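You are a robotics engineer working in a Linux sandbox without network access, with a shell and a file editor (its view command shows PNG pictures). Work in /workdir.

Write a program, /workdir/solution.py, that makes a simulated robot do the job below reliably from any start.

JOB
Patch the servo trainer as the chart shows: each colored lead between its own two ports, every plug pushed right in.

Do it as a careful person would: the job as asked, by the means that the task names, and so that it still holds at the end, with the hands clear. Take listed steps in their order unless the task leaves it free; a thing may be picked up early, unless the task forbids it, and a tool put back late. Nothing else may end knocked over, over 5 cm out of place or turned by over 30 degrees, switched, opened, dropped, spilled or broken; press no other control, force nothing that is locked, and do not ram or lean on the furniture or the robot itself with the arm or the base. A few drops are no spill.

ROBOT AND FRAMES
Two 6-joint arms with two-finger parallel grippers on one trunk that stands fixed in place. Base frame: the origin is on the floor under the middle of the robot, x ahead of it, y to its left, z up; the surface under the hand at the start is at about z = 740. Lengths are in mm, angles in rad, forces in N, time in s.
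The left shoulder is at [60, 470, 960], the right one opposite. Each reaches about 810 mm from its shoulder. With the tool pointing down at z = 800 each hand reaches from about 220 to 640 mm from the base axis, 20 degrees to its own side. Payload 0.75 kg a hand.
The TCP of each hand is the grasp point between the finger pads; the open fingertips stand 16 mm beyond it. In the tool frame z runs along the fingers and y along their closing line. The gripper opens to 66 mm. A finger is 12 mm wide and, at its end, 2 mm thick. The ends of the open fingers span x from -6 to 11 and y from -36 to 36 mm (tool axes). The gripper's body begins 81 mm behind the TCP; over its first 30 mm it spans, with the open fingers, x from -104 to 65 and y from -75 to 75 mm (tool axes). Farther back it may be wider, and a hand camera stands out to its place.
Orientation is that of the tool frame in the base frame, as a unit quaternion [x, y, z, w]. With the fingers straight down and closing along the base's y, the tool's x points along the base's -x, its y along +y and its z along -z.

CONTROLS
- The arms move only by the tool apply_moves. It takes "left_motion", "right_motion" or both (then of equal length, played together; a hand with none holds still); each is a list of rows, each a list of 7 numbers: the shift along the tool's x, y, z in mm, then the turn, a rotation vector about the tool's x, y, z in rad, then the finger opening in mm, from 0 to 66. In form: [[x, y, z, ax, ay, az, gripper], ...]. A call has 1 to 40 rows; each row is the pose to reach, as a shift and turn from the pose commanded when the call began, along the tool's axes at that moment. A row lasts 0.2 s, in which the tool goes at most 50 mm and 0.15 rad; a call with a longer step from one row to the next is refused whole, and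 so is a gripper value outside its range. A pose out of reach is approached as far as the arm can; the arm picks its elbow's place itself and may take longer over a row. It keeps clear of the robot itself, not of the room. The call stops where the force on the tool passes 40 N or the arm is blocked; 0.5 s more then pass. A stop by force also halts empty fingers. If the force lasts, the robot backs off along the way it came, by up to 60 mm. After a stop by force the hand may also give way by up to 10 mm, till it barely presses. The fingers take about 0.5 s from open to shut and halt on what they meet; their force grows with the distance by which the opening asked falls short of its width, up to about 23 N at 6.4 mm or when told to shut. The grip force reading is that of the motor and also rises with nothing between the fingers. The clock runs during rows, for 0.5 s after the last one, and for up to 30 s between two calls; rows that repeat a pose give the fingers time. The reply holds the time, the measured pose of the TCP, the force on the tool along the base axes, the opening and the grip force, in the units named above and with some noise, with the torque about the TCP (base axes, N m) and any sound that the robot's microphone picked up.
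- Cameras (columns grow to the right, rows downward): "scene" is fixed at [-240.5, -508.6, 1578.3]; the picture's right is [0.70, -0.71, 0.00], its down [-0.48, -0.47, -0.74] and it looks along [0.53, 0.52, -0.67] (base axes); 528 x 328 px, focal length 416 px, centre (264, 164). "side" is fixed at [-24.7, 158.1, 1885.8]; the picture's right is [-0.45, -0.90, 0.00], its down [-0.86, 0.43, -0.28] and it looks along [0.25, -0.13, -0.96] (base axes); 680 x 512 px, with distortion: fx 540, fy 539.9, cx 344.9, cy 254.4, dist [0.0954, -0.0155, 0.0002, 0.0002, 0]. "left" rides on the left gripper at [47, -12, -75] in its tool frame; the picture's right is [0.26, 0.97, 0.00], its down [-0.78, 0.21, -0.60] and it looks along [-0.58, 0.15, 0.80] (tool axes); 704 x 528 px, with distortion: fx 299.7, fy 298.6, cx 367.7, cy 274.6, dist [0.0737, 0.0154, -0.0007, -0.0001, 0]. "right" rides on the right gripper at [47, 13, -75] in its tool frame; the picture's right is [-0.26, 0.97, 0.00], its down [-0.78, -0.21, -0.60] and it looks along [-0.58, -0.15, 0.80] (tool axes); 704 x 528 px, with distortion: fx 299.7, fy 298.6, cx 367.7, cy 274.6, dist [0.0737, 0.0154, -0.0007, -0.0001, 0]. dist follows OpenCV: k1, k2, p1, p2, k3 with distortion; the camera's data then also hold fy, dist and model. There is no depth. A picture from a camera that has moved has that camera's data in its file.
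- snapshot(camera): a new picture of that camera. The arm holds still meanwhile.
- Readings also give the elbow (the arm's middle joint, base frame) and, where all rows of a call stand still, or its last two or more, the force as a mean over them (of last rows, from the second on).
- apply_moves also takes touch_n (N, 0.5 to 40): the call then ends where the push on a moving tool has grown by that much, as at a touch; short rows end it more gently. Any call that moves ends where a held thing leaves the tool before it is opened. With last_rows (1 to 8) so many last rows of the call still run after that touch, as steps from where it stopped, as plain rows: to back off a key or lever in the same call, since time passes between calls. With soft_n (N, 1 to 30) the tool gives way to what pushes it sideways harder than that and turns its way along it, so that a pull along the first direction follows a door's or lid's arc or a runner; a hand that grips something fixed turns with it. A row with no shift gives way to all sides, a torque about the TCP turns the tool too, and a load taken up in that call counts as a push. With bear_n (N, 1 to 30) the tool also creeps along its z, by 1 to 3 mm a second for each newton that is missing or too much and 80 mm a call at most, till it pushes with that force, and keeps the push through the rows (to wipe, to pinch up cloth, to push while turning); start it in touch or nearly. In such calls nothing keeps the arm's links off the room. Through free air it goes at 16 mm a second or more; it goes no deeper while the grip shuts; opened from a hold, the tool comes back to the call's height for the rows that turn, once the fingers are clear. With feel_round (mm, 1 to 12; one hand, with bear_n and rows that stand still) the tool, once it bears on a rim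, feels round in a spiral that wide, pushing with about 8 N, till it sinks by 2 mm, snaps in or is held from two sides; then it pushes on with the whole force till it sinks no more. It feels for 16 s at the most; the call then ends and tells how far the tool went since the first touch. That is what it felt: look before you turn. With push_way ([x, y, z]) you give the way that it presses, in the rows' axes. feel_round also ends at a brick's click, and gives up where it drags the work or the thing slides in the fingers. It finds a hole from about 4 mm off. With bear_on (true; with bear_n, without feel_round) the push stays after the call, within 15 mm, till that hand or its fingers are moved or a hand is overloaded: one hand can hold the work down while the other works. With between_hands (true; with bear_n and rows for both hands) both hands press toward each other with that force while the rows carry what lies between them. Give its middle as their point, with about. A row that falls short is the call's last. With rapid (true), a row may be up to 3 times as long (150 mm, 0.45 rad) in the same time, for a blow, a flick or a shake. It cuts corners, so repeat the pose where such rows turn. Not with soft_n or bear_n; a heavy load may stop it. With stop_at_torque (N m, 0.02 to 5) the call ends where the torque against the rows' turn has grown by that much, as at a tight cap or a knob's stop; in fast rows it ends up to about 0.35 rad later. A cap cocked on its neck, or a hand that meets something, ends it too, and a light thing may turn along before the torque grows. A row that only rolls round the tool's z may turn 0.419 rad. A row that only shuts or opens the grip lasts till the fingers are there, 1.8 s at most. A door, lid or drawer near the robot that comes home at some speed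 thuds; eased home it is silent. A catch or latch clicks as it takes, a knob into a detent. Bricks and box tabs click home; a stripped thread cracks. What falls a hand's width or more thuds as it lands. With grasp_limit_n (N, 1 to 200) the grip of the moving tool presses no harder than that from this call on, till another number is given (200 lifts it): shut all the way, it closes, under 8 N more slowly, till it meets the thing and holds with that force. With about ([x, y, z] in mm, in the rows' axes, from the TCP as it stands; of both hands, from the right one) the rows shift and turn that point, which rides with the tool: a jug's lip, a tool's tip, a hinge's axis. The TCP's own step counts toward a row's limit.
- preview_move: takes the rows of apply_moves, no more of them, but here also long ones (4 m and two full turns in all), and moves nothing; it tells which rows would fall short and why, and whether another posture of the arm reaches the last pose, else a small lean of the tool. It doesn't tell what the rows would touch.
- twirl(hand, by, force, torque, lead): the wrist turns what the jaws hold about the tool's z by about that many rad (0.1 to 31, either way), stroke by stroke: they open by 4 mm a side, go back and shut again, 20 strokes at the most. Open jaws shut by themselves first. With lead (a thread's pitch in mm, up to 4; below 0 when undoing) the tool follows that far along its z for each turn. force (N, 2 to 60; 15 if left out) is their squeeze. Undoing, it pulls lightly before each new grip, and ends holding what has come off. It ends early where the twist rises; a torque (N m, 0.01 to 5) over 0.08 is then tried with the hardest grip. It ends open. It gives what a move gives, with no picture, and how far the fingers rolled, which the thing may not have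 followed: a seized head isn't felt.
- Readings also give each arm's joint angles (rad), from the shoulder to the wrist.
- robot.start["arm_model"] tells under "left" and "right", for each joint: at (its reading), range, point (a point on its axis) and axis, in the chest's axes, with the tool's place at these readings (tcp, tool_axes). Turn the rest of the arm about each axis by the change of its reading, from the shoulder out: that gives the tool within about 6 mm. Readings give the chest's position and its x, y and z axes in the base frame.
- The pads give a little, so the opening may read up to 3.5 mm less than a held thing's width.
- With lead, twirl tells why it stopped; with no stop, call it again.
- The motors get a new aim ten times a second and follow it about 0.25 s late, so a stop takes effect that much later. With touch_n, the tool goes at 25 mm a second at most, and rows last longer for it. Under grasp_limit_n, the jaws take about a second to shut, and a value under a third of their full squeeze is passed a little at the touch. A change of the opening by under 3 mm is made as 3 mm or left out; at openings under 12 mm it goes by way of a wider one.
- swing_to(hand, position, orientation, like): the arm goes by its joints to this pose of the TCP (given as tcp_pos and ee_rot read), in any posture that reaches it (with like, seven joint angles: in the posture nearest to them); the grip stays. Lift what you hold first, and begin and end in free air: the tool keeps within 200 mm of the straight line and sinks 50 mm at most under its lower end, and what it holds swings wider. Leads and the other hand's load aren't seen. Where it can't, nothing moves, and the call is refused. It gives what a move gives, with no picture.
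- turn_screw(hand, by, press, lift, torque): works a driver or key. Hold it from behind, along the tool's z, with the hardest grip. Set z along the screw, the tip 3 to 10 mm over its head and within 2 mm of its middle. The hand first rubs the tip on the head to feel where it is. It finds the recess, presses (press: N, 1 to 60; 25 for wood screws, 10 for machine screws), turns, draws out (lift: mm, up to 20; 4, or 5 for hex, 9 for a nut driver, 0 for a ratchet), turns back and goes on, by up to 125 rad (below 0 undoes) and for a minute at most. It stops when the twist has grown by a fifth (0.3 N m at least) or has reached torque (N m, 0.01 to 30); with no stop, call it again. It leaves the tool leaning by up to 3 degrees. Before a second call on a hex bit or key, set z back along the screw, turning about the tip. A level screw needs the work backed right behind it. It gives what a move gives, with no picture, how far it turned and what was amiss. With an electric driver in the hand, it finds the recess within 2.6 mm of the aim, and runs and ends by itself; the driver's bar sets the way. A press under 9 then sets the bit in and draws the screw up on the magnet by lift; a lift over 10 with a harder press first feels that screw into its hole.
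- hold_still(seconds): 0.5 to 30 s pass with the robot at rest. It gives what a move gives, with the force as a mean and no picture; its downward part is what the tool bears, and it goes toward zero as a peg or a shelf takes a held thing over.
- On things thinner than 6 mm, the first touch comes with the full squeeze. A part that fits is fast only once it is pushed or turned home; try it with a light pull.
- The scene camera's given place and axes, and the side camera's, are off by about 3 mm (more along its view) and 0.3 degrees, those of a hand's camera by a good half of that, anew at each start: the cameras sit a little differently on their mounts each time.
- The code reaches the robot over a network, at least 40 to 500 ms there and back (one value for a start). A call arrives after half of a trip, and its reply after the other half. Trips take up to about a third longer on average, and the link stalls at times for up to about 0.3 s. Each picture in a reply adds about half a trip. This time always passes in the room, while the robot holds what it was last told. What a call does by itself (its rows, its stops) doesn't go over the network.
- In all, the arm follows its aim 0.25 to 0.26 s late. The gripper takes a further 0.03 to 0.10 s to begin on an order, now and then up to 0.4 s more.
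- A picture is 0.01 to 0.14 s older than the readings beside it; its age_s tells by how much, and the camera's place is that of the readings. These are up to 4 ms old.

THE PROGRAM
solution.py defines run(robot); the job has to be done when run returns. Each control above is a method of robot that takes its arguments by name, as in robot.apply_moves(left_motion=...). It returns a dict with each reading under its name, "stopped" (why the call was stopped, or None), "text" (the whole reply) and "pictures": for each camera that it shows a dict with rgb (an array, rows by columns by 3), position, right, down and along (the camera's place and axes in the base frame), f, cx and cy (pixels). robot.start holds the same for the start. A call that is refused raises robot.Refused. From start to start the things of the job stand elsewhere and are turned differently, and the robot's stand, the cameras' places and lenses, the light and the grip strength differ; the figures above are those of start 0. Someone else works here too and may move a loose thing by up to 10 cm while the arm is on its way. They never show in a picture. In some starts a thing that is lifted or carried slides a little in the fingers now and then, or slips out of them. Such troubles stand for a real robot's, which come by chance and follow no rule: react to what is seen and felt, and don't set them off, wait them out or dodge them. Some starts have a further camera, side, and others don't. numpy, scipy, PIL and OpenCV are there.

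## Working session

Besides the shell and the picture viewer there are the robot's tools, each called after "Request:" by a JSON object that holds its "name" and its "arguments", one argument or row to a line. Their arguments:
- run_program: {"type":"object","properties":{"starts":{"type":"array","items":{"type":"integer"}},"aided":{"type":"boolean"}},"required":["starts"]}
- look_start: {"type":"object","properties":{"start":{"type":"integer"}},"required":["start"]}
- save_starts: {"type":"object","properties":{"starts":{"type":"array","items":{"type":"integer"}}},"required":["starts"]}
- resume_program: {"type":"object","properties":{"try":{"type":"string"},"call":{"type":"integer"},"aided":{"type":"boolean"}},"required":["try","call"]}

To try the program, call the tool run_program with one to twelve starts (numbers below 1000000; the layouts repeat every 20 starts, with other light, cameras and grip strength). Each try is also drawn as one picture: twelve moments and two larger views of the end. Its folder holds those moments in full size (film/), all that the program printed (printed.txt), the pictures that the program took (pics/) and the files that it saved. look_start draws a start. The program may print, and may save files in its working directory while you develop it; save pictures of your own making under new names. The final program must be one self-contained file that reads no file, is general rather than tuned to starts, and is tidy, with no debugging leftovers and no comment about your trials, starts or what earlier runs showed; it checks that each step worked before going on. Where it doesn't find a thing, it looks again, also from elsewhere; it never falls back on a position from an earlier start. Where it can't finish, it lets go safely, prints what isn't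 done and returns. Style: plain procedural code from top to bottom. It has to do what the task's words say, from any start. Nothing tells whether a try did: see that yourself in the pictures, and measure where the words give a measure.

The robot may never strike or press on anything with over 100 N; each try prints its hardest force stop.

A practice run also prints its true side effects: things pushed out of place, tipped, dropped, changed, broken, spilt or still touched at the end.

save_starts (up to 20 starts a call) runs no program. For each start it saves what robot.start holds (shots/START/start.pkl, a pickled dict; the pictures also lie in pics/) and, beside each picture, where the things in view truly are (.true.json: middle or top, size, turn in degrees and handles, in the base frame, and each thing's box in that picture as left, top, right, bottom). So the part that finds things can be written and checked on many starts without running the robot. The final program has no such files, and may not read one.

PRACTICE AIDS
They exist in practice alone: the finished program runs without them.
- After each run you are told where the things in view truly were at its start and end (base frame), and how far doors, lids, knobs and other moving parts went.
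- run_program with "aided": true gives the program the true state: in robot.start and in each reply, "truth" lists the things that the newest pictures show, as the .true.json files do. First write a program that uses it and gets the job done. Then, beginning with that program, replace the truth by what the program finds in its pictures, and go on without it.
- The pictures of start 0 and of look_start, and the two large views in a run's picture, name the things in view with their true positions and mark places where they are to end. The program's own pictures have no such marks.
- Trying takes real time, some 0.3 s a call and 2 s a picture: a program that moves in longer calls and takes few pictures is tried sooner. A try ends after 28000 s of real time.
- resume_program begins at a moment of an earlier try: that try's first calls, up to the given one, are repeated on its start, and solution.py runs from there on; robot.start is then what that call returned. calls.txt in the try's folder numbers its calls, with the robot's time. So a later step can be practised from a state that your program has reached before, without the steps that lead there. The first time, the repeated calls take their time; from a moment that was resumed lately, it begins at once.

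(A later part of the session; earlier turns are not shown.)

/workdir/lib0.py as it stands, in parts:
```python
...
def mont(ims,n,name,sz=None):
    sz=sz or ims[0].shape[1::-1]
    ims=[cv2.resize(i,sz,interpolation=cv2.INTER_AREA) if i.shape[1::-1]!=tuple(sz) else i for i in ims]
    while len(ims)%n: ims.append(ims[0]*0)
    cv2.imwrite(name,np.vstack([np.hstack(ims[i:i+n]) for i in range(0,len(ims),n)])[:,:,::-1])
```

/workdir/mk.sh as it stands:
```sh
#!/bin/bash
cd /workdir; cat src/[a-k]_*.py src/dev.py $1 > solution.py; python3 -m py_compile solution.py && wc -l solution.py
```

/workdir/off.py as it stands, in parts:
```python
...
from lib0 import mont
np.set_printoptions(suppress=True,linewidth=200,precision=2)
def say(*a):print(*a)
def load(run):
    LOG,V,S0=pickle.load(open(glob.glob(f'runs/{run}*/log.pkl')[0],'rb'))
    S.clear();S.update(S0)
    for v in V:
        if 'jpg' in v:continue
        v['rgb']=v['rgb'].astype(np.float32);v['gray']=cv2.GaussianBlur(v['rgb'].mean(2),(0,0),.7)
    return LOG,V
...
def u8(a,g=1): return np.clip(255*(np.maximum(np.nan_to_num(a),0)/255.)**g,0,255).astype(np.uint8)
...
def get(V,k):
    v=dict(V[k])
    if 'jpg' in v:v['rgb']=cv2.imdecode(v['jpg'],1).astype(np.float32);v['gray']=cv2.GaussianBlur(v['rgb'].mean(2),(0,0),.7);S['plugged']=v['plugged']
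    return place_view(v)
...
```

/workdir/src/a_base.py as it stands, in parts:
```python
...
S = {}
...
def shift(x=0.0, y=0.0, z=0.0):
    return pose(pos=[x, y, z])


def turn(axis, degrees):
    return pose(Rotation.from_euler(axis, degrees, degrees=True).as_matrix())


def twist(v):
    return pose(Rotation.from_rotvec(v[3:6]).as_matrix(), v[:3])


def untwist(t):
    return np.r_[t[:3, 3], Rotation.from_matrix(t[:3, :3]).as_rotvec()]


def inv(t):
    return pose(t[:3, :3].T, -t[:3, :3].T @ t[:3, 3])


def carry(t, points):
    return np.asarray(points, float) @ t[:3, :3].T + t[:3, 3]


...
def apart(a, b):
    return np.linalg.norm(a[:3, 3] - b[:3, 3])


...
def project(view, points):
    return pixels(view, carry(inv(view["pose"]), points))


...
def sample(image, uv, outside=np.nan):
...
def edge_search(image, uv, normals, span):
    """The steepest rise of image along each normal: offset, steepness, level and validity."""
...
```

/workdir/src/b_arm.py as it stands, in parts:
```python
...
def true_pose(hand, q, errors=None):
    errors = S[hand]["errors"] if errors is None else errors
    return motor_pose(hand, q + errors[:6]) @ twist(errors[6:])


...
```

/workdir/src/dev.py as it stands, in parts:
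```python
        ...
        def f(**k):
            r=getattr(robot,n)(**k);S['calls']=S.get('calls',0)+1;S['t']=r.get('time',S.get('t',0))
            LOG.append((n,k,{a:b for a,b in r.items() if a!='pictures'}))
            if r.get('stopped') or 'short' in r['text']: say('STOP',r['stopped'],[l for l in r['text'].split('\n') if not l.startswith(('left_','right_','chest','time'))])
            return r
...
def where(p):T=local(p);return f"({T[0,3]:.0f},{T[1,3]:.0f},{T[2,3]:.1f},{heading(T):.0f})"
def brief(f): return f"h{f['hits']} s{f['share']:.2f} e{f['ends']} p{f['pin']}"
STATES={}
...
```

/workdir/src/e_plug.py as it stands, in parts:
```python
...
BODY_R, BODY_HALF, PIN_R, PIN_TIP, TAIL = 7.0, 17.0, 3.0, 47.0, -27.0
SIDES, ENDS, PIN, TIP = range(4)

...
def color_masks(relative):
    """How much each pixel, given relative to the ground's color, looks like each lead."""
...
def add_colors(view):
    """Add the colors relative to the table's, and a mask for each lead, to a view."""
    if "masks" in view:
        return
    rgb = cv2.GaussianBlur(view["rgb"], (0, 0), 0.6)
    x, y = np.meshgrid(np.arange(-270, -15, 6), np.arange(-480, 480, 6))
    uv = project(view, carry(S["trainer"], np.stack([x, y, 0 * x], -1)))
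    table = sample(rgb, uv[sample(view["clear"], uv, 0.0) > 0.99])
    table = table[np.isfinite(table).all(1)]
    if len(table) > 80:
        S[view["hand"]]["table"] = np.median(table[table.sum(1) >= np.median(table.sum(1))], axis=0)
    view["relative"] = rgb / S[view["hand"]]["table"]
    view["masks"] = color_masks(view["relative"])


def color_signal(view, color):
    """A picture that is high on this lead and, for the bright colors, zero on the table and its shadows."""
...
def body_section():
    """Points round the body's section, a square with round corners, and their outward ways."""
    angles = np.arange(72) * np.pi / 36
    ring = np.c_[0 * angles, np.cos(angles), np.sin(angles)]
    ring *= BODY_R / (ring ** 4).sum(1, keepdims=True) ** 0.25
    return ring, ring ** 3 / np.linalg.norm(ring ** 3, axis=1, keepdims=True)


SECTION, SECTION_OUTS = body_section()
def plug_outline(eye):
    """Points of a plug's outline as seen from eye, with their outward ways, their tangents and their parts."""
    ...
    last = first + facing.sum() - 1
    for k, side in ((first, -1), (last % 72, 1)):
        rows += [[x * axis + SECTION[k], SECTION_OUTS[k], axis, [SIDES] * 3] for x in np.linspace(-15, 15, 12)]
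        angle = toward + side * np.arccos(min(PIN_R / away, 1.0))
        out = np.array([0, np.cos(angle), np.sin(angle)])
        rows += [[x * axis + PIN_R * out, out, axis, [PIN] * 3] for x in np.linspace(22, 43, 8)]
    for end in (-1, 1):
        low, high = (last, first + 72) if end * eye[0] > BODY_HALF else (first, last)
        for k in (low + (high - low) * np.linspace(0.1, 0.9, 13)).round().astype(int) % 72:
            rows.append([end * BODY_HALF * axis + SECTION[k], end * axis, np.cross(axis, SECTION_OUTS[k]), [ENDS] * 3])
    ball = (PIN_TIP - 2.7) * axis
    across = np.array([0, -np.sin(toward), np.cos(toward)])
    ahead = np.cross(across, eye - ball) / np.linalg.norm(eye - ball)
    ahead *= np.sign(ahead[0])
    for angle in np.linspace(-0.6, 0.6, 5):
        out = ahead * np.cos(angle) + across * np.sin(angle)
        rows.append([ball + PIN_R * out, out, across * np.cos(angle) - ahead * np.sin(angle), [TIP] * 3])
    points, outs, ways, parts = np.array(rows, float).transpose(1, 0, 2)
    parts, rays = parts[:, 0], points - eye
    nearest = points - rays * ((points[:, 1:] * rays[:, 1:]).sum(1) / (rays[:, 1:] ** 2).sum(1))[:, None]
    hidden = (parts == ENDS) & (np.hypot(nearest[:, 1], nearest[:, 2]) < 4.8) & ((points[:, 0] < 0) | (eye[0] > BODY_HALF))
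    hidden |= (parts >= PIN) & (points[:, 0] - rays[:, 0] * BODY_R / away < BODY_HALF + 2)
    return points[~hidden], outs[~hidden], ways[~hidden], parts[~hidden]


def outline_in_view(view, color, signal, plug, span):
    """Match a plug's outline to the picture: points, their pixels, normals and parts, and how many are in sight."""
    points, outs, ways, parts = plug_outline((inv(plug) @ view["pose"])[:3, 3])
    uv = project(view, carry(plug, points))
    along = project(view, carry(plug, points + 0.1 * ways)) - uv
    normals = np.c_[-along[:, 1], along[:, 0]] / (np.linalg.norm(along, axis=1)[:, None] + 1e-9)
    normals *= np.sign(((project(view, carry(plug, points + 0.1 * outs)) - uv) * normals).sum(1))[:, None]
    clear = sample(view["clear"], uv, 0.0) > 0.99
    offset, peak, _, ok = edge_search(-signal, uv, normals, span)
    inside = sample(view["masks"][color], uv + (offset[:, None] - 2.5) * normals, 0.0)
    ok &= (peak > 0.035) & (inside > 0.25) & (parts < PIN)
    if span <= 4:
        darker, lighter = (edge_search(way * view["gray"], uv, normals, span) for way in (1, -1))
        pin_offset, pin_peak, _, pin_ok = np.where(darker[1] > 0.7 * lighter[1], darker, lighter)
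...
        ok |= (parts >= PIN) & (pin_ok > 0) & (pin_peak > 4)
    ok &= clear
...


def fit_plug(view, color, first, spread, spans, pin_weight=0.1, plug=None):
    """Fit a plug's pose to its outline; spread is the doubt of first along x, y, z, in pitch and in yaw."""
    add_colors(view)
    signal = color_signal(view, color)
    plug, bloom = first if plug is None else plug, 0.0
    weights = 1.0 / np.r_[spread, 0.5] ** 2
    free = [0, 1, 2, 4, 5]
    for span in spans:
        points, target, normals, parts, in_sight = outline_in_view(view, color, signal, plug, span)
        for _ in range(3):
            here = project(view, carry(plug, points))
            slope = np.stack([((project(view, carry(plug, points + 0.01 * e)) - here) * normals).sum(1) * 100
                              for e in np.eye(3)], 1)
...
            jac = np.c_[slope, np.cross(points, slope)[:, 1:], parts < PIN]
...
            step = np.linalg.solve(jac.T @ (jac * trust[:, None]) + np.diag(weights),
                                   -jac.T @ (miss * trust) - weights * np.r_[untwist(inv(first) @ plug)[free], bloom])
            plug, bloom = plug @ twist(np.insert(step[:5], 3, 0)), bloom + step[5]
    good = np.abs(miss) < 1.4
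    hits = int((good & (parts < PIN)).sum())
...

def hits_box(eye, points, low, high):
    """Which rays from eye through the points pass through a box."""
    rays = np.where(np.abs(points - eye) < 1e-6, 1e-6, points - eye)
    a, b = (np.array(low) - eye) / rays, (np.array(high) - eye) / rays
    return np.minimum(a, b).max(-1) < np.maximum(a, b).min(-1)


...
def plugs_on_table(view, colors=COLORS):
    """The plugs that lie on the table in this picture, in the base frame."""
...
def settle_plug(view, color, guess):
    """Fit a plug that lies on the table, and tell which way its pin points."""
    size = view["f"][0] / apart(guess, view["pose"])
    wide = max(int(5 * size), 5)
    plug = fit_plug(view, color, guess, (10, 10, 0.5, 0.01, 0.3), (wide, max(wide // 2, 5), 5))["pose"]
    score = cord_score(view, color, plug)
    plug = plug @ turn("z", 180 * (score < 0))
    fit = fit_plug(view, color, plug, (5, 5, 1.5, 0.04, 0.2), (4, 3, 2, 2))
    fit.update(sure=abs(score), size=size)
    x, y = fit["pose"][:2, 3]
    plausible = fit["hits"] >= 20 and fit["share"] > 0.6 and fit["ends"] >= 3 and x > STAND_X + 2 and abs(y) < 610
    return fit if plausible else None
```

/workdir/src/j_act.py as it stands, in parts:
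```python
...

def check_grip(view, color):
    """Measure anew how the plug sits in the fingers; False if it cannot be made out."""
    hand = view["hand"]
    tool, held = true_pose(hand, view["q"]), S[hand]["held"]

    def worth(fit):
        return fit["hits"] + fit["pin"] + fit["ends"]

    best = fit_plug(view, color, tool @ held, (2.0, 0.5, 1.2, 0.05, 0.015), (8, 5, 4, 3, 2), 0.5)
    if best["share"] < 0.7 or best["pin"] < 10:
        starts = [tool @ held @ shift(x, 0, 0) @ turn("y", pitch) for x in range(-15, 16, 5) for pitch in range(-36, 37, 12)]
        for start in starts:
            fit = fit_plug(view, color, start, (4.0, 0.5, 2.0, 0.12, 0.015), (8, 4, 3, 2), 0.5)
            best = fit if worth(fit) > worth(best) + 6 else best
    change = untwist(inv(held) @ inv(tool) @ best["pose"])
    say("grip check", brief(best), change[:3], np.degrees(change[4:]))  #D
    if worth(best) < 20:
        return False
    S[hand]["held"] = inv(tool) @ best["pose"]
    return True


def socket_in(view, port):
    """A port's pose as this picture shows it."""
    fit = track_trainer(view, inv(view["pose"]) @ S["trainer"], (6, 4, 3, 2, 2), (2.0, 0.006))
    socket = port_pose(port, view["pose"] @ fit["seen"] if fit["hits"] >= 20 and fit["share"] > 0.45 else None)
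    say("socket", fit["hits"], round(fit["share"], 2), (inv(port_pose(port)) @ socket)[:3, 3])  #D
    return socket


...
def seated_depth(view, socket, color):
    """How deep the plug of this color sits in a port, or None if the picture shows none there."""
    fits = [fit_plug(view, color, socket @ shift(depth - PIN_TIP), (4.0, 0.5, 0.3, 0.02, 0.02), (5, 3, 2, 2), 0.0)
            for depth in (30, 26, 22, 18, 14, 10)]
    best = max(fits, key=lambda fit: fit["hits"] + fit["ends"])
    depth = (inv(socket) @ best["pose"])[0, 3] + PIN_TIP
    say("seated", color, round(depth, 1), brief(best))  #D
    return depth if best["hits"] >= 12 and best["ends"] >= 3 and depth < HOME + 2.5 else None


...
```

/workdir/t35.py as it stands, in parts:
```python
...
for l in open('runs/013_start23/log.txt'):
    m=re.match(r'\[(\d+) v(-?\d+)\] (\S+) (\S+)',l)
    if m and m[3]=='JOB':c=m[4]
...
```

View /workdir/v/a.png

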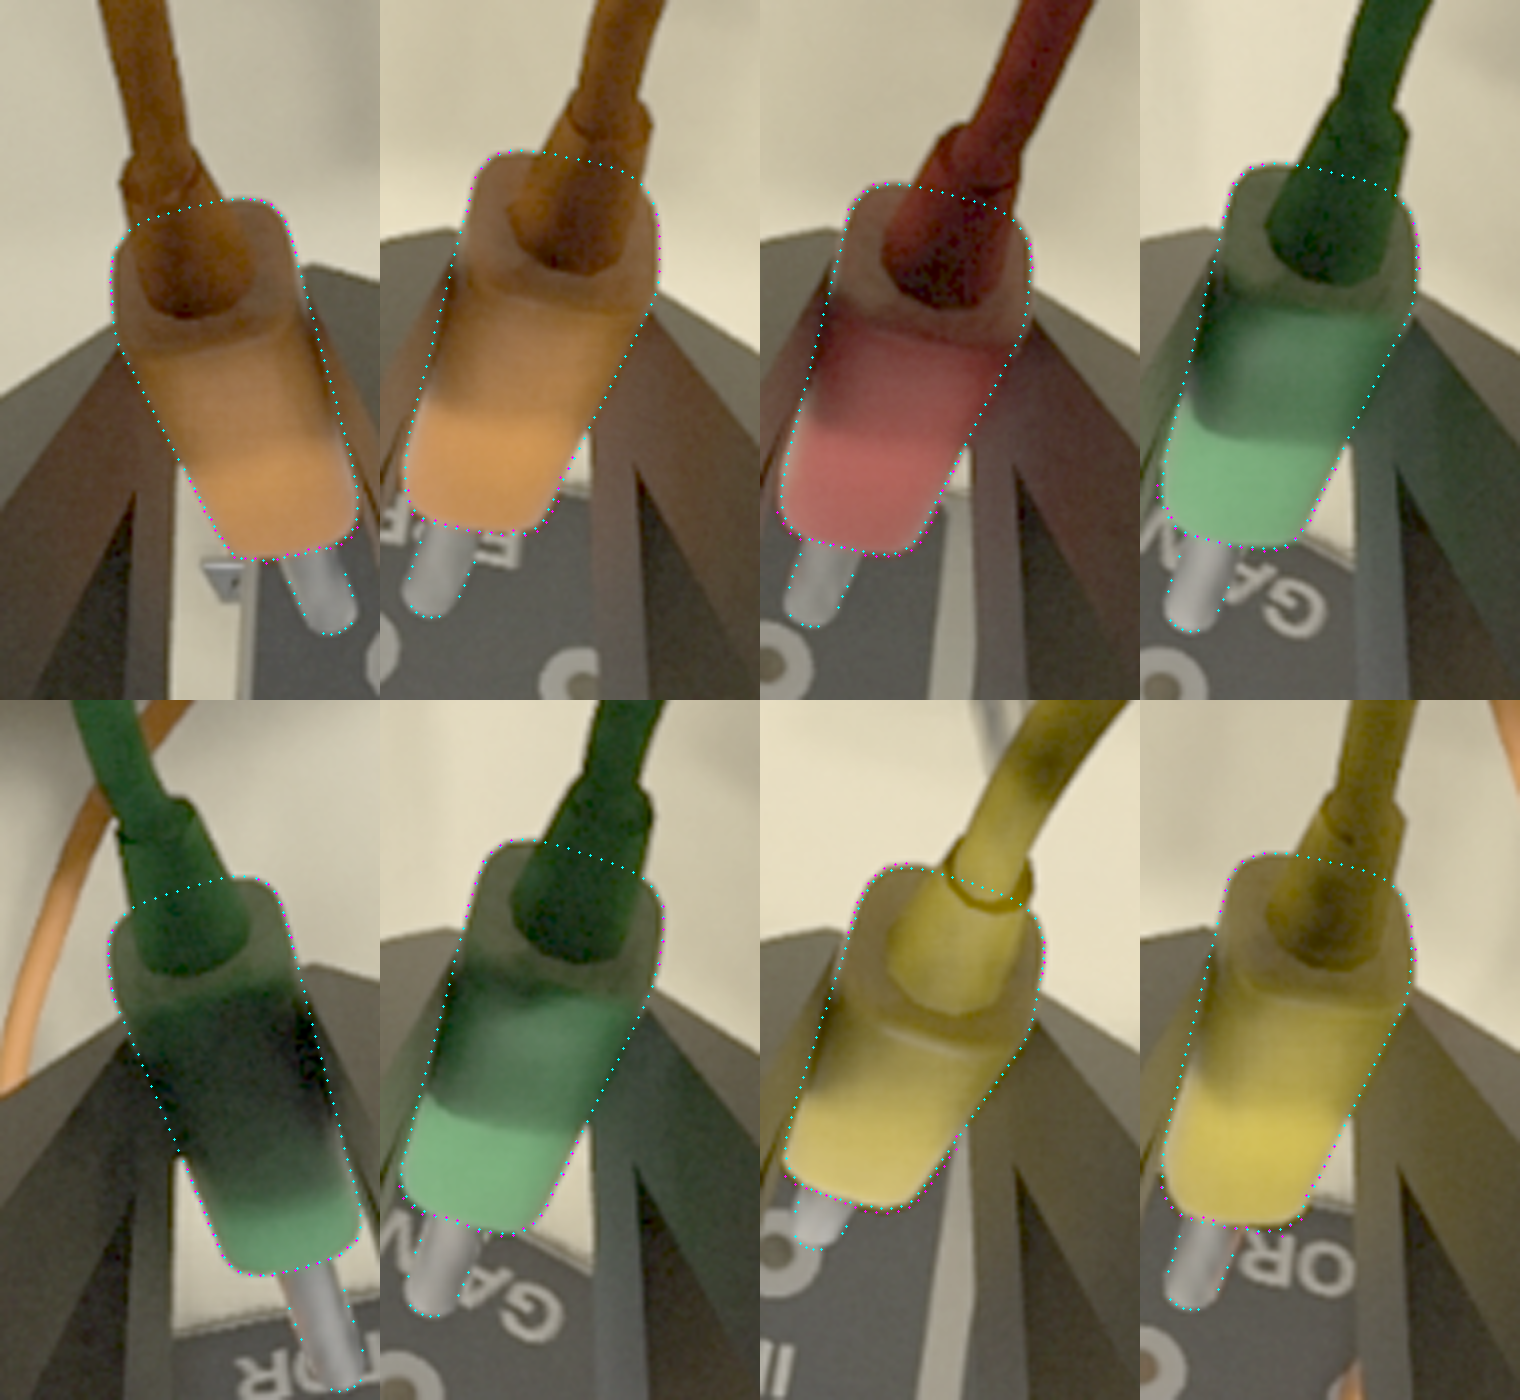

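```bash
cd /workdir; python3 - <<'E'
s=open('src/e_plug.py').read()
s=s.replace('''    ring *= BODY_R / (ring ** 4).sum(1, keepdims=True) ** 0.25
    return ring, ring ** 3 / np.linalg.norm(ring ** 3, axis=1, keepdims=True)''','''    ring *= 6.85 / (np.abs(ring) ** 3.6).sum(1, keepdims=True) ** (1 / 3.6)
    outs = ring * np.abs(ring) ** 1.6
    return ring, outs / np.linalg.norm(outs, axis=1, keepdims=True)''')
s=s.replace('''        for k in (low + (high - low) * np.linspace(0.1, 0.9, 13)).round().astype(int) % 72:
            rows.append([end * BODY_HALF * axis + SECTION[k], end * axis, np.cross(axis, SECTION_OUTS[k]), [ENDS] * 3])''','''        for k in (low + (high - low) * np.linspace(0.07, 0.93, 15)).round().astype(int) % 72:
            rows.append([end * (BODY_HALF - 0.4) * axis + 0.965 * SECTION[k], end * axis,
                         SECTION_OUTS[k, [0, 2, 1]] * [0, -1, 1], [ENDS if end > 0 else REAR] * 3])''')
s=s.replace('SIDES, ENDS, PIN, TIP = range(4)','SIDES, FRONT, REAR, PIN, TIP = range(5)').replace('[ENDS if end','[FRONT if end')
s=s.replace('''    hidden = (parts == ENDS) & (np.hypot(nearest[:, 1], nearest[:, 2]) < 4.8) & ((points[:, 0] < 0) | (eye[0] > BODY_HALF))
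''','''    off_axis = np.hypot(nearest[:, 1], nearest[:, 2])
    hidden = (parts == REAR) & (off_axis < 4.6) | (parts == FRONT) & (off_axis < 3.6) & (eye[0] > BODY_HALF)
''')
a=s.index('def outline_in_view');b=s.index('def hits_box')
new='''def outline_in_view(view, color, signal, plug, span):
    """Match a plug's outline to the picture: points, their pixels, normals and parts, and how many are in sight."""
    points, outs, ways, parts = plug_outline((inv(plug) @ view["pose"])[:3, 3])
    uv, along, across = project(view, carry(plug, [points, points + 0.1 * ways, points + 0.1 * outs]))
    normals = (along - uv)[:, ::-1] * [-1, 1] / (np.linalg.norm(along - uv, axis=1)[:, None] + 1e-9)
    normals *= np.sign(((across - uv) * normals).sum(1))[:, None]
    clear = sample(view["clear"], uv, 0.0) > 0.99
    offset, peak, _, ok = edge_search(-signal, uv, normals, span)
    ok &= (peak > 0.035) & (sample(view["masks"][color], uv + (offset[:, None] - 2.5) * normals, 0.0) > 0.25)
    dark_offset, dark_peak, level, dark_ok = darker = edge_search(view["gray"], uv, normals, span)
    sharp = dark_ok & (dark_peak > np.maximum(0.13 * level, 5)) & (parts == REAR) & ~(ok & (peak > dark_peak / level))
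    offset, ok = np.where(sharp, dark_offset, offset), (ok | sharp) & (parts < PIN)
    if span <= 4:
        lighter = edge_search(-view["gray"], uv, normals, span)
        pin_offset, pin_peak, _, pin_ok = np.where(dark_peak > 0.7 * lighter[1], darker, lighter)
        offset = np.where(parts >= PIN, pin_offset, offset)
        ok |= (parts >= PIN) & (pin_ok > 0) & (pin_peak > 3)
    ok &= clear
    return points[ok], (uv + offset[:, None] * normals)[ok], normals[ok], parts[ok], int((clear & (parts < PIN)).sum())


def fit_plug(view, color, first, spread, spans, pin_weight=0.1, plug=None):
    """Fit a plug's pose to its outline; spread is the doubt of first along and about its three axes."""
    add_colors(view)
    if color not in view["signals"]:
        view["signals"][color] = color_signal(view, color)
    plug, bloom = first if plug is None else plug, 0.0
    weights = 1.0 / np.r_[spread, 0.5] ** 2
    for span in spans:
        points, target, normals, parts, in_sight = outline_in_view(view, color, view["signals"][color], plug, span)
        for _ in range(3):
            here, *moved = project(view, carry(plug, points + 0.01 * np.eye(4, 3, -1)[:, None]))
            slope = ((moved - here) * normals).sum(-1).T * 100
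            miss = ((here - target) * normals).sum(1) + bloom * (parts < PIN)
            jac = np.c_[slope, np.cross(points, slope), parts < PIN]
            trust = np.where(parts >= PIN, pin_weight, 1.0) / (1 + (miss * 2.5 / span) ** 2) / span ** 2
            step = np.linalg.solve(jac.T @ (jac * trust[:, None]) + np.diag(weights),
                                   -jac.T @ (miss * trust) - weights * np.r_[untwist(inv(first) @ plug), bloom])
            plug, bloom = plug @ twist(step), bloom + step[6]
    sides, front, rear, pin, tip = np.bincount(parts[np.abs(miss) < 1.3].astype(int), minlength=5).tolist()
    return {"pose": plug, "color": color, "hits": sides + front + rear, "share": (sides + front + rear) / max(in_sight, 1),
            "ends": front + rear, "rear": rear, "pin": pin + tip, "tip": tip}


'''
s=s[:a]+new+s[b:]
s=s.replace('''    view["masks"] = color_masks(view["relative"])''','''    view["masks"], view["signals"] = color_masks(view["relative"]), {}''')
s=s.replace('(10, 10, 0.5, 0.01, 0.3)','(10, 10, 0.5, 0.02, 0.01, 0.3)').replace('(5, 5, 1.5, 0.04, 0.2)','(5, 5, 1.0, 0.06, 0.03, 0.2)')
open('src/e_plug.py','w').write(s)
for f in('src/dev.py','off.py'):
    s=open(f).read();s=s.replace("e{f['ends']} p{f['pin']}","e{f['ends']} r{f['rear']} p{f['pin']} t{f['tip']}");open(f,'w').write(s)
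E
cat > t33.py <<'E'
exec(open('off.py').read())
LOG,V=load(sys.argv[1])
import re
col={};c=None;first={}
for l in open(glob.glob(f'runs/{sys.argv[1]}*/log.txt')[0]):
    m=re.match(r'\[(\d+) v(-?\d+)\] (\S+) (\S+)',l)
    if m and m[3]=='JOB':c=m[4];new=True
    if m and m[3]=='grip' and m[4]=='check':col[int(m[2])]=c;first[int(m[2])]=new;new=False
ks=eval(sys.argv[2]) if len(sys.argv)>2 else []
ims=[]
def draw(v,P,color):
    pts,outs,ways,parts=plug_outline((inv(P)@v['pose'])[:3,3]);uv=project(v,carry(P,pts))
    x0,y0=(330,140) if v['hand']=='left' else (310,140);z=3
    im=cv2.resize(u8(v['rgb'],.45)[y0:y0+175,x0:x0+90],None,fx=z,fy=z,interpolation=cv2.INTER_CUBIC)
    for p in uv:cv2.circle(im,tuple(((p-[x0,y0]+.5)*z-.5).round().astype(int).tolist()),1,(0,255,255),-1)
    _,t,_,_,_=outline_in_view(v,color,color_signal(v,color),P,3)
    for p in t:cv2.circle(im,tuple(((p-[x0,y0]+.5)*z-.5).round().astype(int).tolist()),1,(255,0,255),-1)
    return im
def say(*a):print(k,col[k],*a)
for k in sorted(col):
    v=get(V,k);tool=true_pose(v['hand'],v['q'])
    if first[k]:S[v['hand']]['held']=v['held'];print()
    check_grip(v,col[k])
    if k in ks:im=draw(v,tool@S[v['hand']]['held'],col[k]);cv2.putText(im,str(k),(5,25),0,.8,(255,0,255),2);ims.append(im)
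if ims:mont(ims,6,'v/a.png')
E
python3 - <<'E'
s=open('/workdir/src/j_act.py').read()
a=s.index('def check_grip');b=s.index('def socket_in')
new='''def check_grip(view, color):
    """Measure anew how the plug sits in the fingers; False if it cannot be made out."""
    hand = view["hand"]
    tool, held = true_pose(hand, view["q"]), S[hand]["held"]

    def worth(fit):
        return fit["hits"] + fit["ends"] + fit["pin"] + fit["tip"]

    best = fit_plug(view, color, tool @ held, (2.0, 0.5, 1.0, 0.1, 0.04, 0.015), (8, 5, 4, 3, 2), 0.5)
    if best["rear"] < 5 or worth(best) < 45:
        starts = [tool @ held @ shift(x, 0, 0) @ turn("y", pitch) for x in range(-15, 16, 5) for pitch in range(-30, 31, 10)]
        fits = [fit_plug(view, color, start, (4.0, 0.5, 1.5, 0.1, 0.1, 0.015), (8, 4, 3, 2), 0.5) for start in starts]
        other = max(fits, key=lambda fit: worth(fit) - apart(fit["pose"] @ shift(PIN_TIP), best["pose"] @ shift(PIN_TIP)) / 3)
        say("   other", brief(other), worth(other), worth(best))  #D
        best = other if worth(other) > worth(best) + 12 else best
    change = untwist(inv(held) @ inv(tool) @ best["pose"])  #D
    say("grip check", brief(best), worth(best), change[:3], np.degrees(change[3:]), "tip", carry(inv(held) @ inv(tool) @ best["pose"], [PIN_TIP, 0, 0]) - [PIN_TIP, 0, 0])  #D
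    if worth(best) < 22:
        return False
    S[hand]["held"] = inv(tool) @ best["pose"]
    return True


'''
s=s[:a]+new+s[b:]
s=s.replace('(4.0, 0.5, 0.3, 0.02, 0.02)','(4.0, 0.5, 0.3, 0.15, 0.02, 0.02)')
open('/workdir/src/j_act.py','w').write(s)
E
sed -i 's/precision=2/precision=1/' off.py; time python3 t33.py 013_start23 '[27,38,51,52,68,70,72,77,80,96,125,356]' | cut -c1-130
```

```text
25 orange grip check h21 s1.00 e15 r5 p12 t5 53 [ 0.8 -0.   0.3] [-0.3  0.  -0.2] tip [ 0.8 -0.2  0.3]
26 orange grip check h19 s0.90 e15 r5 p11 t4 49 [-0.1 -0.   0.3] [ 1.5 -0.7  0. ] tip [-0.1 -0.   0.8]
27 orange    other h23 s1.00 e18 r7 p0 t0 41 37
27 orange grip check h20 s0.91 e17 r6 p0 t0 37 [-0.1 -0.1 -0.3] [ 1.   0.6 -0.2] tip [-0.1 -0.2 -0.7]

34 orange grip check h21 s0.88 e16 r6 p11 t5 53 [2.1 0.1 0.7] [-1.4 -0.5  0.2] tip [2.1 0.3 1.1]
35 orange grip check h21 s0.91 e17 r6 p11 t4 53 [ 0.1 -0.1  0.4] [-0.1  0.1 -0.1] tip [ 0.1 -0.2  0.3]
36 orange grip check h22 s0.96 e17 r6 p12 t5 56 [-0.2  0.  -0.1] [-0.5  0.   0.1] tip [-0.2  0.1 -0.1]
37 orange grip check h22 s0.96 e17 r6 p8 t2 49 [ 0.1 -0.1  0.2] [ 0.7 -0.8 -0.3] tip [ 0.1 -0.3  0.8]
38 orange    other h24 s1.00 e18 r7 p1 t0 43 42
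38 orange grip check h24 s1.00 e18 r7 p0 t0 42 [-0.2  0.1  0.1] [-1.4 -0.3  0.3] tip [-0.2  0.4  0.3]
39 orange grip check h21 s0.91 e15 r5 p9 t5 50 [-0.2 -0.2 -0.6] [ 0.8  1.1 -0.3] tip [-0.3 -0.5 -1.5]
40 orange grip check h21 s0.95 e16 r6 p11 t4 52 [0.5 0.1 0.4] [ 0.8  0.4 -0.3] tip [ 0.5 -0.2  0.1]
41 orange grip check h20 s0.91 e16 r6 p13 t5 54 [-0.2  0.1 -0.1] [0.2 0.1 0.2] tip [-0.2  0.2 -0.2]
42 orange grip check h22 s1.00 e16 r6 p7 t3 48 [0.  0.  0.2] [-0.1 -0.2  0. ] tip [0.  0.  0.4]
43 orange    other h24 s1.00 e17 r6 p1 t0 42 41
43 orange grip check h23 s1.00 e17 r6 p1 t0 41 [-0.2  0.1 -0. ] [-1.3 -0.2  0.3] tip [-0.2  0.4  0.2]

48 blue    other h21 s0.84 e16 r5 p12 t5 54 48
48 blue grip check h18 s0.78 e13 r3 p12 t5 48 [ 0.6  0.1 -0. ] [ 0.5  0.3 -0.1] tip [ 0.6 -0.  -0.3]
49 blue grip check h22 s0.92 e16 r6 p12 t5 55 [0.6 0.1 0.1] [ 3.   0.7 -0.1] tip [ 0.6  0.  -0.5]
50 blue grip check h22 s0.92 e16 r6 p12 t5 55 [ 0.1 -0.  -0.2] [ 1.7 -0.3 -0.1] tip [ 0.1 -0.1  0. ]
51 blue grip check h23 s0.92 e17 r6 p12 t5 57 [0.1 0.1 0.1] [2.4 0.1 0.2] tip [ 0.1  0.2 -0. ]
52 blue grip check h22 s0.92 e17 r7 p7 t5 51 [-0.3 -0.  -0.3] [1.3 0.9 0. ] tip [-0.3  0.  -1.1]

58 blue grip check h21 s0.95 e16 r6 p12 t5 54 [1.7 0.2 0.1] [-1.   1.   0.1] tip [ 1.7  0.3 -0.7]
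59 blue    other h20 s0.95 e15 r5 p13 t5 53 51
59 blue grip check h19 s0.95 e14 r4 p13 t5 51 [ 0.1 -0.   0.1] [1.  0.4 0. ] tip [ 0.1  0.  -0.2]
60 blue grip check h21 s1.00 e16 r6 p12 t5 54 [0.1 0.  0. ] [-0.5 -1.  -0.3] tip [ 0.1 -0.3  0.9]
61 blue grip check h20 s0.95 e15 r5 p12 t4 51 [-0.1 -0.1  0.1] [ 1.2  0.  -0.1] tip [-0.1 -0.1  0.1]
62 blue    other h19 s0.95 e14 r4 p6 t5 44 35
62 blue grip check h19 s0.90 e14 r4 p2 t0 35 [-0.1 -0.1 -0. ] [ 1.   0.2 -0.2] tip [-0.1 -0.2 -0.2]

67 red grip check h19 s0.70 e17 r9 p15 t5 56 [1.8 0.2 0.7] [ 2.9 -0.8 -0. ] tip [1.8 0.2 1.4]
68 red grip check h26 s0.93 e21 r8 p11 t3 61 [0.1 0.  0.3] [ 2.2  0.1 -0.1] tip [ 0.1 -0.   0.2]
69 red    other h21 s0.75 e18 r5 p5 t1 45 42
69 red grip check h19 s0.68 e16 r3 p6 t1 42 [-1.2 -0.1 -0.7] [ 2.6  0.7 -0.1] tip [-1.2 -0.2 -1.3]
70 red grip check h26 s0.93 e21 r8 p8 t1 56 [1.  0.  0.2] [-1.1  0.3  0.2] tip [ 1.   0.2 -0. ]
71 red    other h19 s0.73 e17 r7 p5 t3 44 20
71 red grip check h19 s0.73 e17 r7 p5 t3 44 [-0.8 -0.1 -0.6] [ 0.  10.3 -0.4] tip [-1.5 -0.4 -9. ]
72 red grip check h19 s0.73 e16 r5 p11 t5 51 [ 0.1 -0.2 -0.1] [-0.3 -0.5 -0.1] tip [ 0.1 -0.2  0.3]
73 red grip check h24 s0.92 e19 r6 p3 t0 46 [-0.  -0.1 -0.2] [ 1.5  1.3 -0.3] tip [-0.  -0.3 -1.3]
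74 red grip check h25 s0.96 e19 r7 p9 t5 58 [-0.1  0.   0.2] [-0.4  1.  -0.1] tip [-0.1 -0.1 -0.7]
75 red    other h23 s0.92 e18 r6 p0 t0 41 14
75 red grip check h23 s0.92 e18 r6 p0 t0 41 [-1.1 -0.1 -0.5] [ 0.8  9.9 -0.3] tip [-1.8 -0.4 -8.6]
76 red    other h23 s0.96 e17 r5 p0 t0 40 40
76 red grip check h23 s0.96 e17 r5 p0 t0 40 [ 0.2 -0.1  0.1] [ 0.4 -0.4 -0.3] tip [ 0.2 -0.4  0.4]
77 red    other h27 s0.68 e11 r0 p0 t0 38 2
77 red grip check h27 s0.68 e11 r0 p0 t0 38 [-10.    0.5   0.1] [ 1.8 28.  -0.8] tip [-15.4   0.3 -21.9]

80 red    other h15 s0.60 e11 r2 p12 t5 43 26
80 red grip check h15 s0.60 e11 r2 p12 t5 43 [4.6 0.1 0.5] [ 1.1  5.6 -0.3] tip [ 4.3 -0.1 -4.1]

85 red    other h20 s0.87 e17 r5 p12 t4 53 44
85 red grip check h17 s0.74 e13 r2 p11 t3 44 [2.5 0.1 1.1] [-0.3 -1.4  0.3] tip [2.5 0.4 2.2]
86 red    other h18 s0.86 e15 r4 p8 t0 41 39
86 red grip check h15 s0.68 e14 r3 p9 t1 39 [0.4 0.1 0.2] [-0.9 -0.  -0.1] tip [ 0.4 -0.   0.2]
87 red grip check h23 s1.00 e17 r5 p13 t5 58 [ 0.4 -0.   0.3] [ 1.6 -0.2  0.1] tip [0.4 0.1 0.4]
88 red    other h22 s0.96 e17 r5 p10 t3 52 50
88 red grip check h21 s0.91 e16 r4 p10 t3 50 [-0.2  0.   0.2] [-0.2 -1.1 -0.1] tip [-0.2 -0.1  1.2]
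89 red grip check h22 s1.00 e16 r5 p8 t0 46 [-0.  -0.1 -0.5] [ 1.7  1.5 -0.3] tip [-0.  -0.2 -1.7]
90 red    other h20 s0.91 e14 r3 p11 t3 48 46
90 red grip check h21 s0.95 e15 r4 p9 t1 46 [-0.2  0.1  0.1] [-0.6  0.3 -0.2] tip [-0.2 -0.1 -0.1]
91 red grip check h20 s0.91 e15 r5 p9 t5 49 [ 0.2 -0.  -0.3] [0.1 1.5 0.2] tip [ 0.2  0.1 -1.5]
92 red    other h17 s0.77 e11 r0 p13 t5 46 46
92 red grip check h17 s0.77 e11 r0 p13 t5 46 [ 0.2 -0.1  0. ] [0.6 0.1 0. ] tip [ 0.2 -0.1 -0.1]
93 red grip check h23 s0.96 e17 r6 p9 t5 54 [-0.1  0.1 -0.1] [0.3 0.2 0.1] tip [-0.1  0.1 -0.3]
94 red    other h18 s0.75 e13 r1 p13 t5 49 49
94 red grip check h18 s0.75 e13 r1 p13 t5 49 [ 0.1 -0.   0. ] [ 0.5 -0.2  0. ] tip [0.1 0.  0.2]
95 red grip check h21 s0.91 e15 r6 p9 t5 50 [-0.  0. -0.] [0.6 0.3 0.1] tip [-0.   0.1 -0.3]
96 red    other h21 s0.95 e15 r4 p13 t5 54 53
96 red grip check h19 s0.83 e16 r4 p13 t5 53 [ 0.  -0.1  0.4] [ 0.1 -0.  -0.1] tip [ 0.  -0.2  0.4]

123 green grip check h24 s0.89 e20 r9 p10 t4 58 [ 0.6 -0.1  0.1] [-1.  -0.2  0.1] tip [0.6 0.1 0.3]
124 green grip check h20 s0.77 e19 r8 p11 t5 55 [0.1 0.  0.3] [-1.2  0.2  0. ] tip [0.1 0.1 0.2]
125 green    other h16 s0.67 e14 r3 p9 t5 44 41
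125 green grip check h20 s0.77 e18 r7 p3 t0 41 [-0.3  0.  -0.1] [0.1 0.3 0.1] tip [-0.3  0.1 -0.4]

157 green grip check h22 s0.96 e17 r6 p10 t5 54 [1.4 0.2 1. ] [-0.3 -1.2  0.4] tip [1.4 0.5 1.9]

345 green grip check h23 s0.92 e18 r7 p7 t5 53 [0.8 0.1 0.7] [ 2.3 -1.  -0.1] tip [0.8 0.  1.5]
346 green grip check h23 s0.92 e19 r8 p10 t2 54 [-0.2  0.1  0.3] [ 0.2 -0.4  0.1] tip [-0.2  0.2  0.6]
347 green grip check h25 s0.93 e20 r9 p10 t4 59 [-0.2 -0.  -0.2] [ 0.7  0.1 -0. ] tip [-0.2 -0.  -0.3]
348 green grip check h22 s0.88 e19 r8 p12 t2 55 [ 0.  -0.   0.2] [ 0.2 -0.3 -0. ] tip [ 0.  -0.   0.5]
349 green grip check h25 s0.93 e20 r9 p7 t0 52 [-0.1 -0.1  0.1] [-0.1 -0.1 -0.3] tip [-0.1 -0.3  0.2]
350 green grip check h24 s0.89 e20 r9 p14 t5 63 [-0.1 -0.   0.3] [-0.6 -0.8 -0.2] tip [-0.1 -0.2  0.9]
351 green grip check h24 s0.92 e19 r9 p14 t5 62 [-0.1  0.  -0.2] [-0.6 -0.1  0.2] tip [-0.1  0.2 -0.1]
352 green grip check h24 s0.89 e20 r9 p14 t5 63 [0.1 0.  0.1] [-0.7 -0.   0.1] tip [0.1 0.1 0.1]
353 green grip check h24 s0.89 e19 r9 p11 t3 57 [-0.  -0.  -0.1] [-0.2 -0.2  0. ] tip [-0. -0.  0.]
354 green grip check h23 s0.88 e19 r8 p14 t5 61 [-0.   0.   0.2] [-0.6 -0.3 -0. ] tip [-0.   0.   0.5]
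355 green grip check h24 s0.92 e19 r8 p12 t3 58 [-0.1  0.  -0.2] [0.  0.1 0. ] tip [-0.1  0.  -0.3]
356 green grip check h22 s0.85 e19 r8 p13 t5 59 [0.1 0.  0.2] [-0.7 -0.2  0. ] tip [0.1 0.1 0.3]

516 yellow grip check h23 s0.96 e17 r6 p13 t5 58 [ 2.  -0.1  0.5] [-0.8  0.4  0.4] tip [2.  0.2 0.2]
517 yellow grip check h22 s0.92 e17 r6 p11 t5 55 [0.  0.  0.3] [-2.7  0.5  0. ] tip [ 0.   0.  -0.1]
518 yellow grip check h21 s0.88 e16 r6 p11 t5 53 [-0.1 -0.1 -0. ] [ 1.6 -0.2 -0.1] tip [-0.1 -0.1  0.2]
519 yellow grip check h23 s0.96 e18 r6 p9 t2 52 [-0.1 -0.   0.2] [-1.6  0.1 -0.3] tip [-0.1 -0.2  0.1]
520 yellow grip check h23 s0.92 e17 r7 p11 t5 56 [-0.1 -0.  -0. ] [ 0.8 -0.8 -0. ] tip [-0.1 -0.1  0.6]
521 yellow grip check h24 s1.00 e18 r7 p12 t5 59 [-0.2  0.   0.2] [-1.6  0.1 -0.1] tip [-0.2 -0.1  0.1]
522 yellow    other h17 s0.85 e11 r2 p6 t5 39 37
522 yellow grip check h22 s0.96 e15 r5 p0 t0 37 [-0.2  0.2 -0.2] [-0.2  0.7  0.2] tip [-0.2  0.3 -0.8]

579 yellow    other h20 s0.95 e13 r4 p3 t2 38 35
579 yellow grip check h19 s0.90 e12 r4 p2 t2 35 [1.4 0.2 1.1] [ 0.4 -0.4 -0.2] tip [1.4 0.1 1.5]
580 yellow    other h21 s1.00 e14 r4 p4 t4 43 43
580 yellow grip check h21 s1.00 e14 r4 p4 t4 43 [-0.   0.   0.2] [ 0.5 -0.3 -0. ] tip [-0.   0.   0.5]
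581 yellow    other h21 s1.00 e14 r4 p9 t5 49 39
581 yellow grip check h21 s1.00 e14 r4 p4 t0 39 [-0.1 -0.1  0.1] [0.4 0.3 0.1] tip [-0.1  0.  -0.2]
582 yellow    other h19 s0.83 e13 r3 p6 t5 43 39
582 yellow grip check h21 s1.00 e14 r4 p4 t0 39 [-0.2  0.   0.2] [-0.8 -0.3  0. ] tip [-0.2  0.   0.4]
583 yellow grip check h21 s0.95 e15 r5 p9 t5 50 [-0.1 -0.1 -0. ] [0.8 0.6 0.1] tip [-0.1 -0.  -0.5]
584 yellow    other h20 s0.83 e13 r3 p6 t5 44 39
584 yellow grip check h21 s1.00 e14 r4 p4 t0 39 [-0.2  0.   0.2] [-0.6 -0.3  0. ] tip [-0.2  0.   0.4]
585 yellow    other h20 s1.00 e14 r4 p8 t4 46 44
585 yellow grip check h20 s1.00 e14 r4 p7 t3 44 [-0.2 -0.   0.1] [-0.5  0.3  0.1] tip [-0.2  0.  -0.1]
586 yellow    other h21 s1.00 e14 r4 p7 t5 47 46
586 yellow grip check h20 s1.00 e14 r4 p7 t5 46 [-0.1  0.   0.1] [ 0.1 -0.4  0.1] tip [-0.1  0.1  0.4]
587 yellow    other h19 s0.90 e14 r3 p5 t5 43 43
587 yellow grip check h19 s0.90 e14 r3 p5 t5 43 [-0.3  0.2  0.3] [-2.  -0.6  0.2] tip [-0.3  0.4  0.8]
real	0m18.213s
user	0m18.010s
sys	0m0.341s
```

```bash
cd /workdir; sed -i 's/worth(best) + 12 else/worth(best) + 8 else/' src/j_act.py; cat > t36.py <<'E'
exec(open('off.py').read())
LOG,V=load(sys.argv[1])
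import re
items=[]
for l in open(glob.glob(f'runs/{sys.argv[1]}*/log.txt')[0]):
    m=re.match(r'\[(\d+) v(-?\d+)\] (\S+) (\S+) ?(\S*)',l)
    if m and m[3]=='JOB':c=m[4];w=eval(m[5])
    if m and m[3] in('hover','not'):items.append((int(m[2]),c,w))
ks=eval(sys.argv[2]);ims=[]
for k,c,w in items:
    v=get(V,k);ps=plugs_on_table(v,[c]);g=S['trainer']@shift(w[0],w[1],7)@turn('z',w[3])
    ps=[p for p in ps if apart(p['pose'],g)<60]
    print(k,c,w,[where(p['pose'])+brief(p)+f" {p['sure']:.2f}" for p in ps])
    if k in ks:
        u,w_=project(v,g[:3,3]).astype(int);sl=(slice(max(w_-110,0),max(w_-110,0)+200),slice(u-60,u+60))
        ims+=[cv2.resize(a,None,fx=2,fy=2) for a in(u8(v['rgb'][sl],.6),np.dstack([u8(255*v['masks'][c][sl])]*3))]
if ims:mont(ims,6,'v/a.png')
E
python3 t36.py 013_start23 '[184,317,318,382,435,645,727,783,672]'
```

```text
24 orange (-91, -354, 7.0, -87) ['(-91,-352,6.7,-88)h46 s0.96 e22 r9 p13 t1 0.95']
33 orange (-120, 332, 6.8, 92) ['(-122,331,6.7,92)h47 s0.98 e23 r8 p17 t5 0.85']
47 blue (-268, -363, 6.8, -91) ['(-268,-361,6.5,-91)h38 s0.79 e22 r9 p15 t4 0.85']
57 blue (-241, 33, 6.8, 117) ['(-243,33,6.6,116)h41 s0.85 e21 r6 p9 t4 1.00']
66 red (-268, 90, 6.8, -91) ['(-277,97,6.6,-98)h47 s0.98 e23 r9 p12 t0 0.65']
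79 red (-209, 181, 6.9, -143) ['(-211,180,6.8,-143)h41 s0.85 e17 r2 p3 t0 0.85']
84 red (-122, 197, 6.9, -133) ['(-123,196,6.7,-133)h44 s0.92 e20 r6 p11 t5 0.99']
122 green (-52, -199, 6.8, -89) ['(-53,-198,6.9,-94)h34 s0.71 e19 r9 p9 t4 1.00']
156 green (-91, 136, 6.7, 54) []
184 black (-192, 150, 7.0, -90) []
210 yellow (-209, -376, 7.2, -89) ['(-209,-374,6.5,-91)h40 s0.91 e16 r6 p2 t0 0.50']
237 green (-113, 104, 6.8, 38) ['(-113,105,6.9,38)h43 s0.96 e22 r8 p8 t5 0.89']
264 black (-193, 151, 7.1, -91) []
290 green (-110, 116, 6.7, 45) []
317 black (-231, 72, 7.1, 81) ['(-230,72,7.0,-101)h27 s0.73 e9 r3 p12 t2 0.41']
318 black (-231, 72, 7.1, 81) []
344 green (-101, 134, 6.8, 51) ['(-103,134,6.8,50)h38 s0.79 e20 r5 p13 t5 0.95']
382 black (-230, 71, 7.1, 85) []
408 yellow (-223, -374, 7.0, -89) ['(-226,-375,6.4,-94)h41 s1.00 e17 r8 p11 t0 0.54']
435 green (-155, 43, 6.9, -2) []
461 yellow (-223, -374, 6.9, -94) ['(-223,-374,6.4,-93)h48 s1.00 e24 r9 p14 t4 0.78']
488 green (-149, 49, 6.9, 11) ['(-150,50,6.8,10)h45 s0.96 e23 r8 p10 t5 0.89']
515 yellow (-276, 209, 7.0, 95) ['(-277,209,6.5,95)h42 s0.91 e19 r5 p9 t4 0.85']
551 green (-143, 58, 6.9, 21) ['(-142,59,6.8,22)h41 s0.85 e21 r6 p4 t4 0.91']
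578 yellow (-252, 4, 6.9, -140) ['(-256,3,6.7,-140)h42 s0.88 e19 r8 p11 t1 0.87']
645 green (-133, 61, 6.8, 25) ['(-135,62,6.9,25)h30 s0.65 e18 r7 p11 t5 0.60']
672 black (-136, 230, 7.1, 64) ['(-136,228,7.1,62)h31 s0.66 e12 r4 p8 t3 0.50']
727 green (-133, 60, 6.8, 25) []
783 green (-133, 60, 6.8, 25) []<string>:686: RuntimeWarning: invalid value encountered in divide
<string>:686: RuntimeWarning: divide by zero encountered in divide
```

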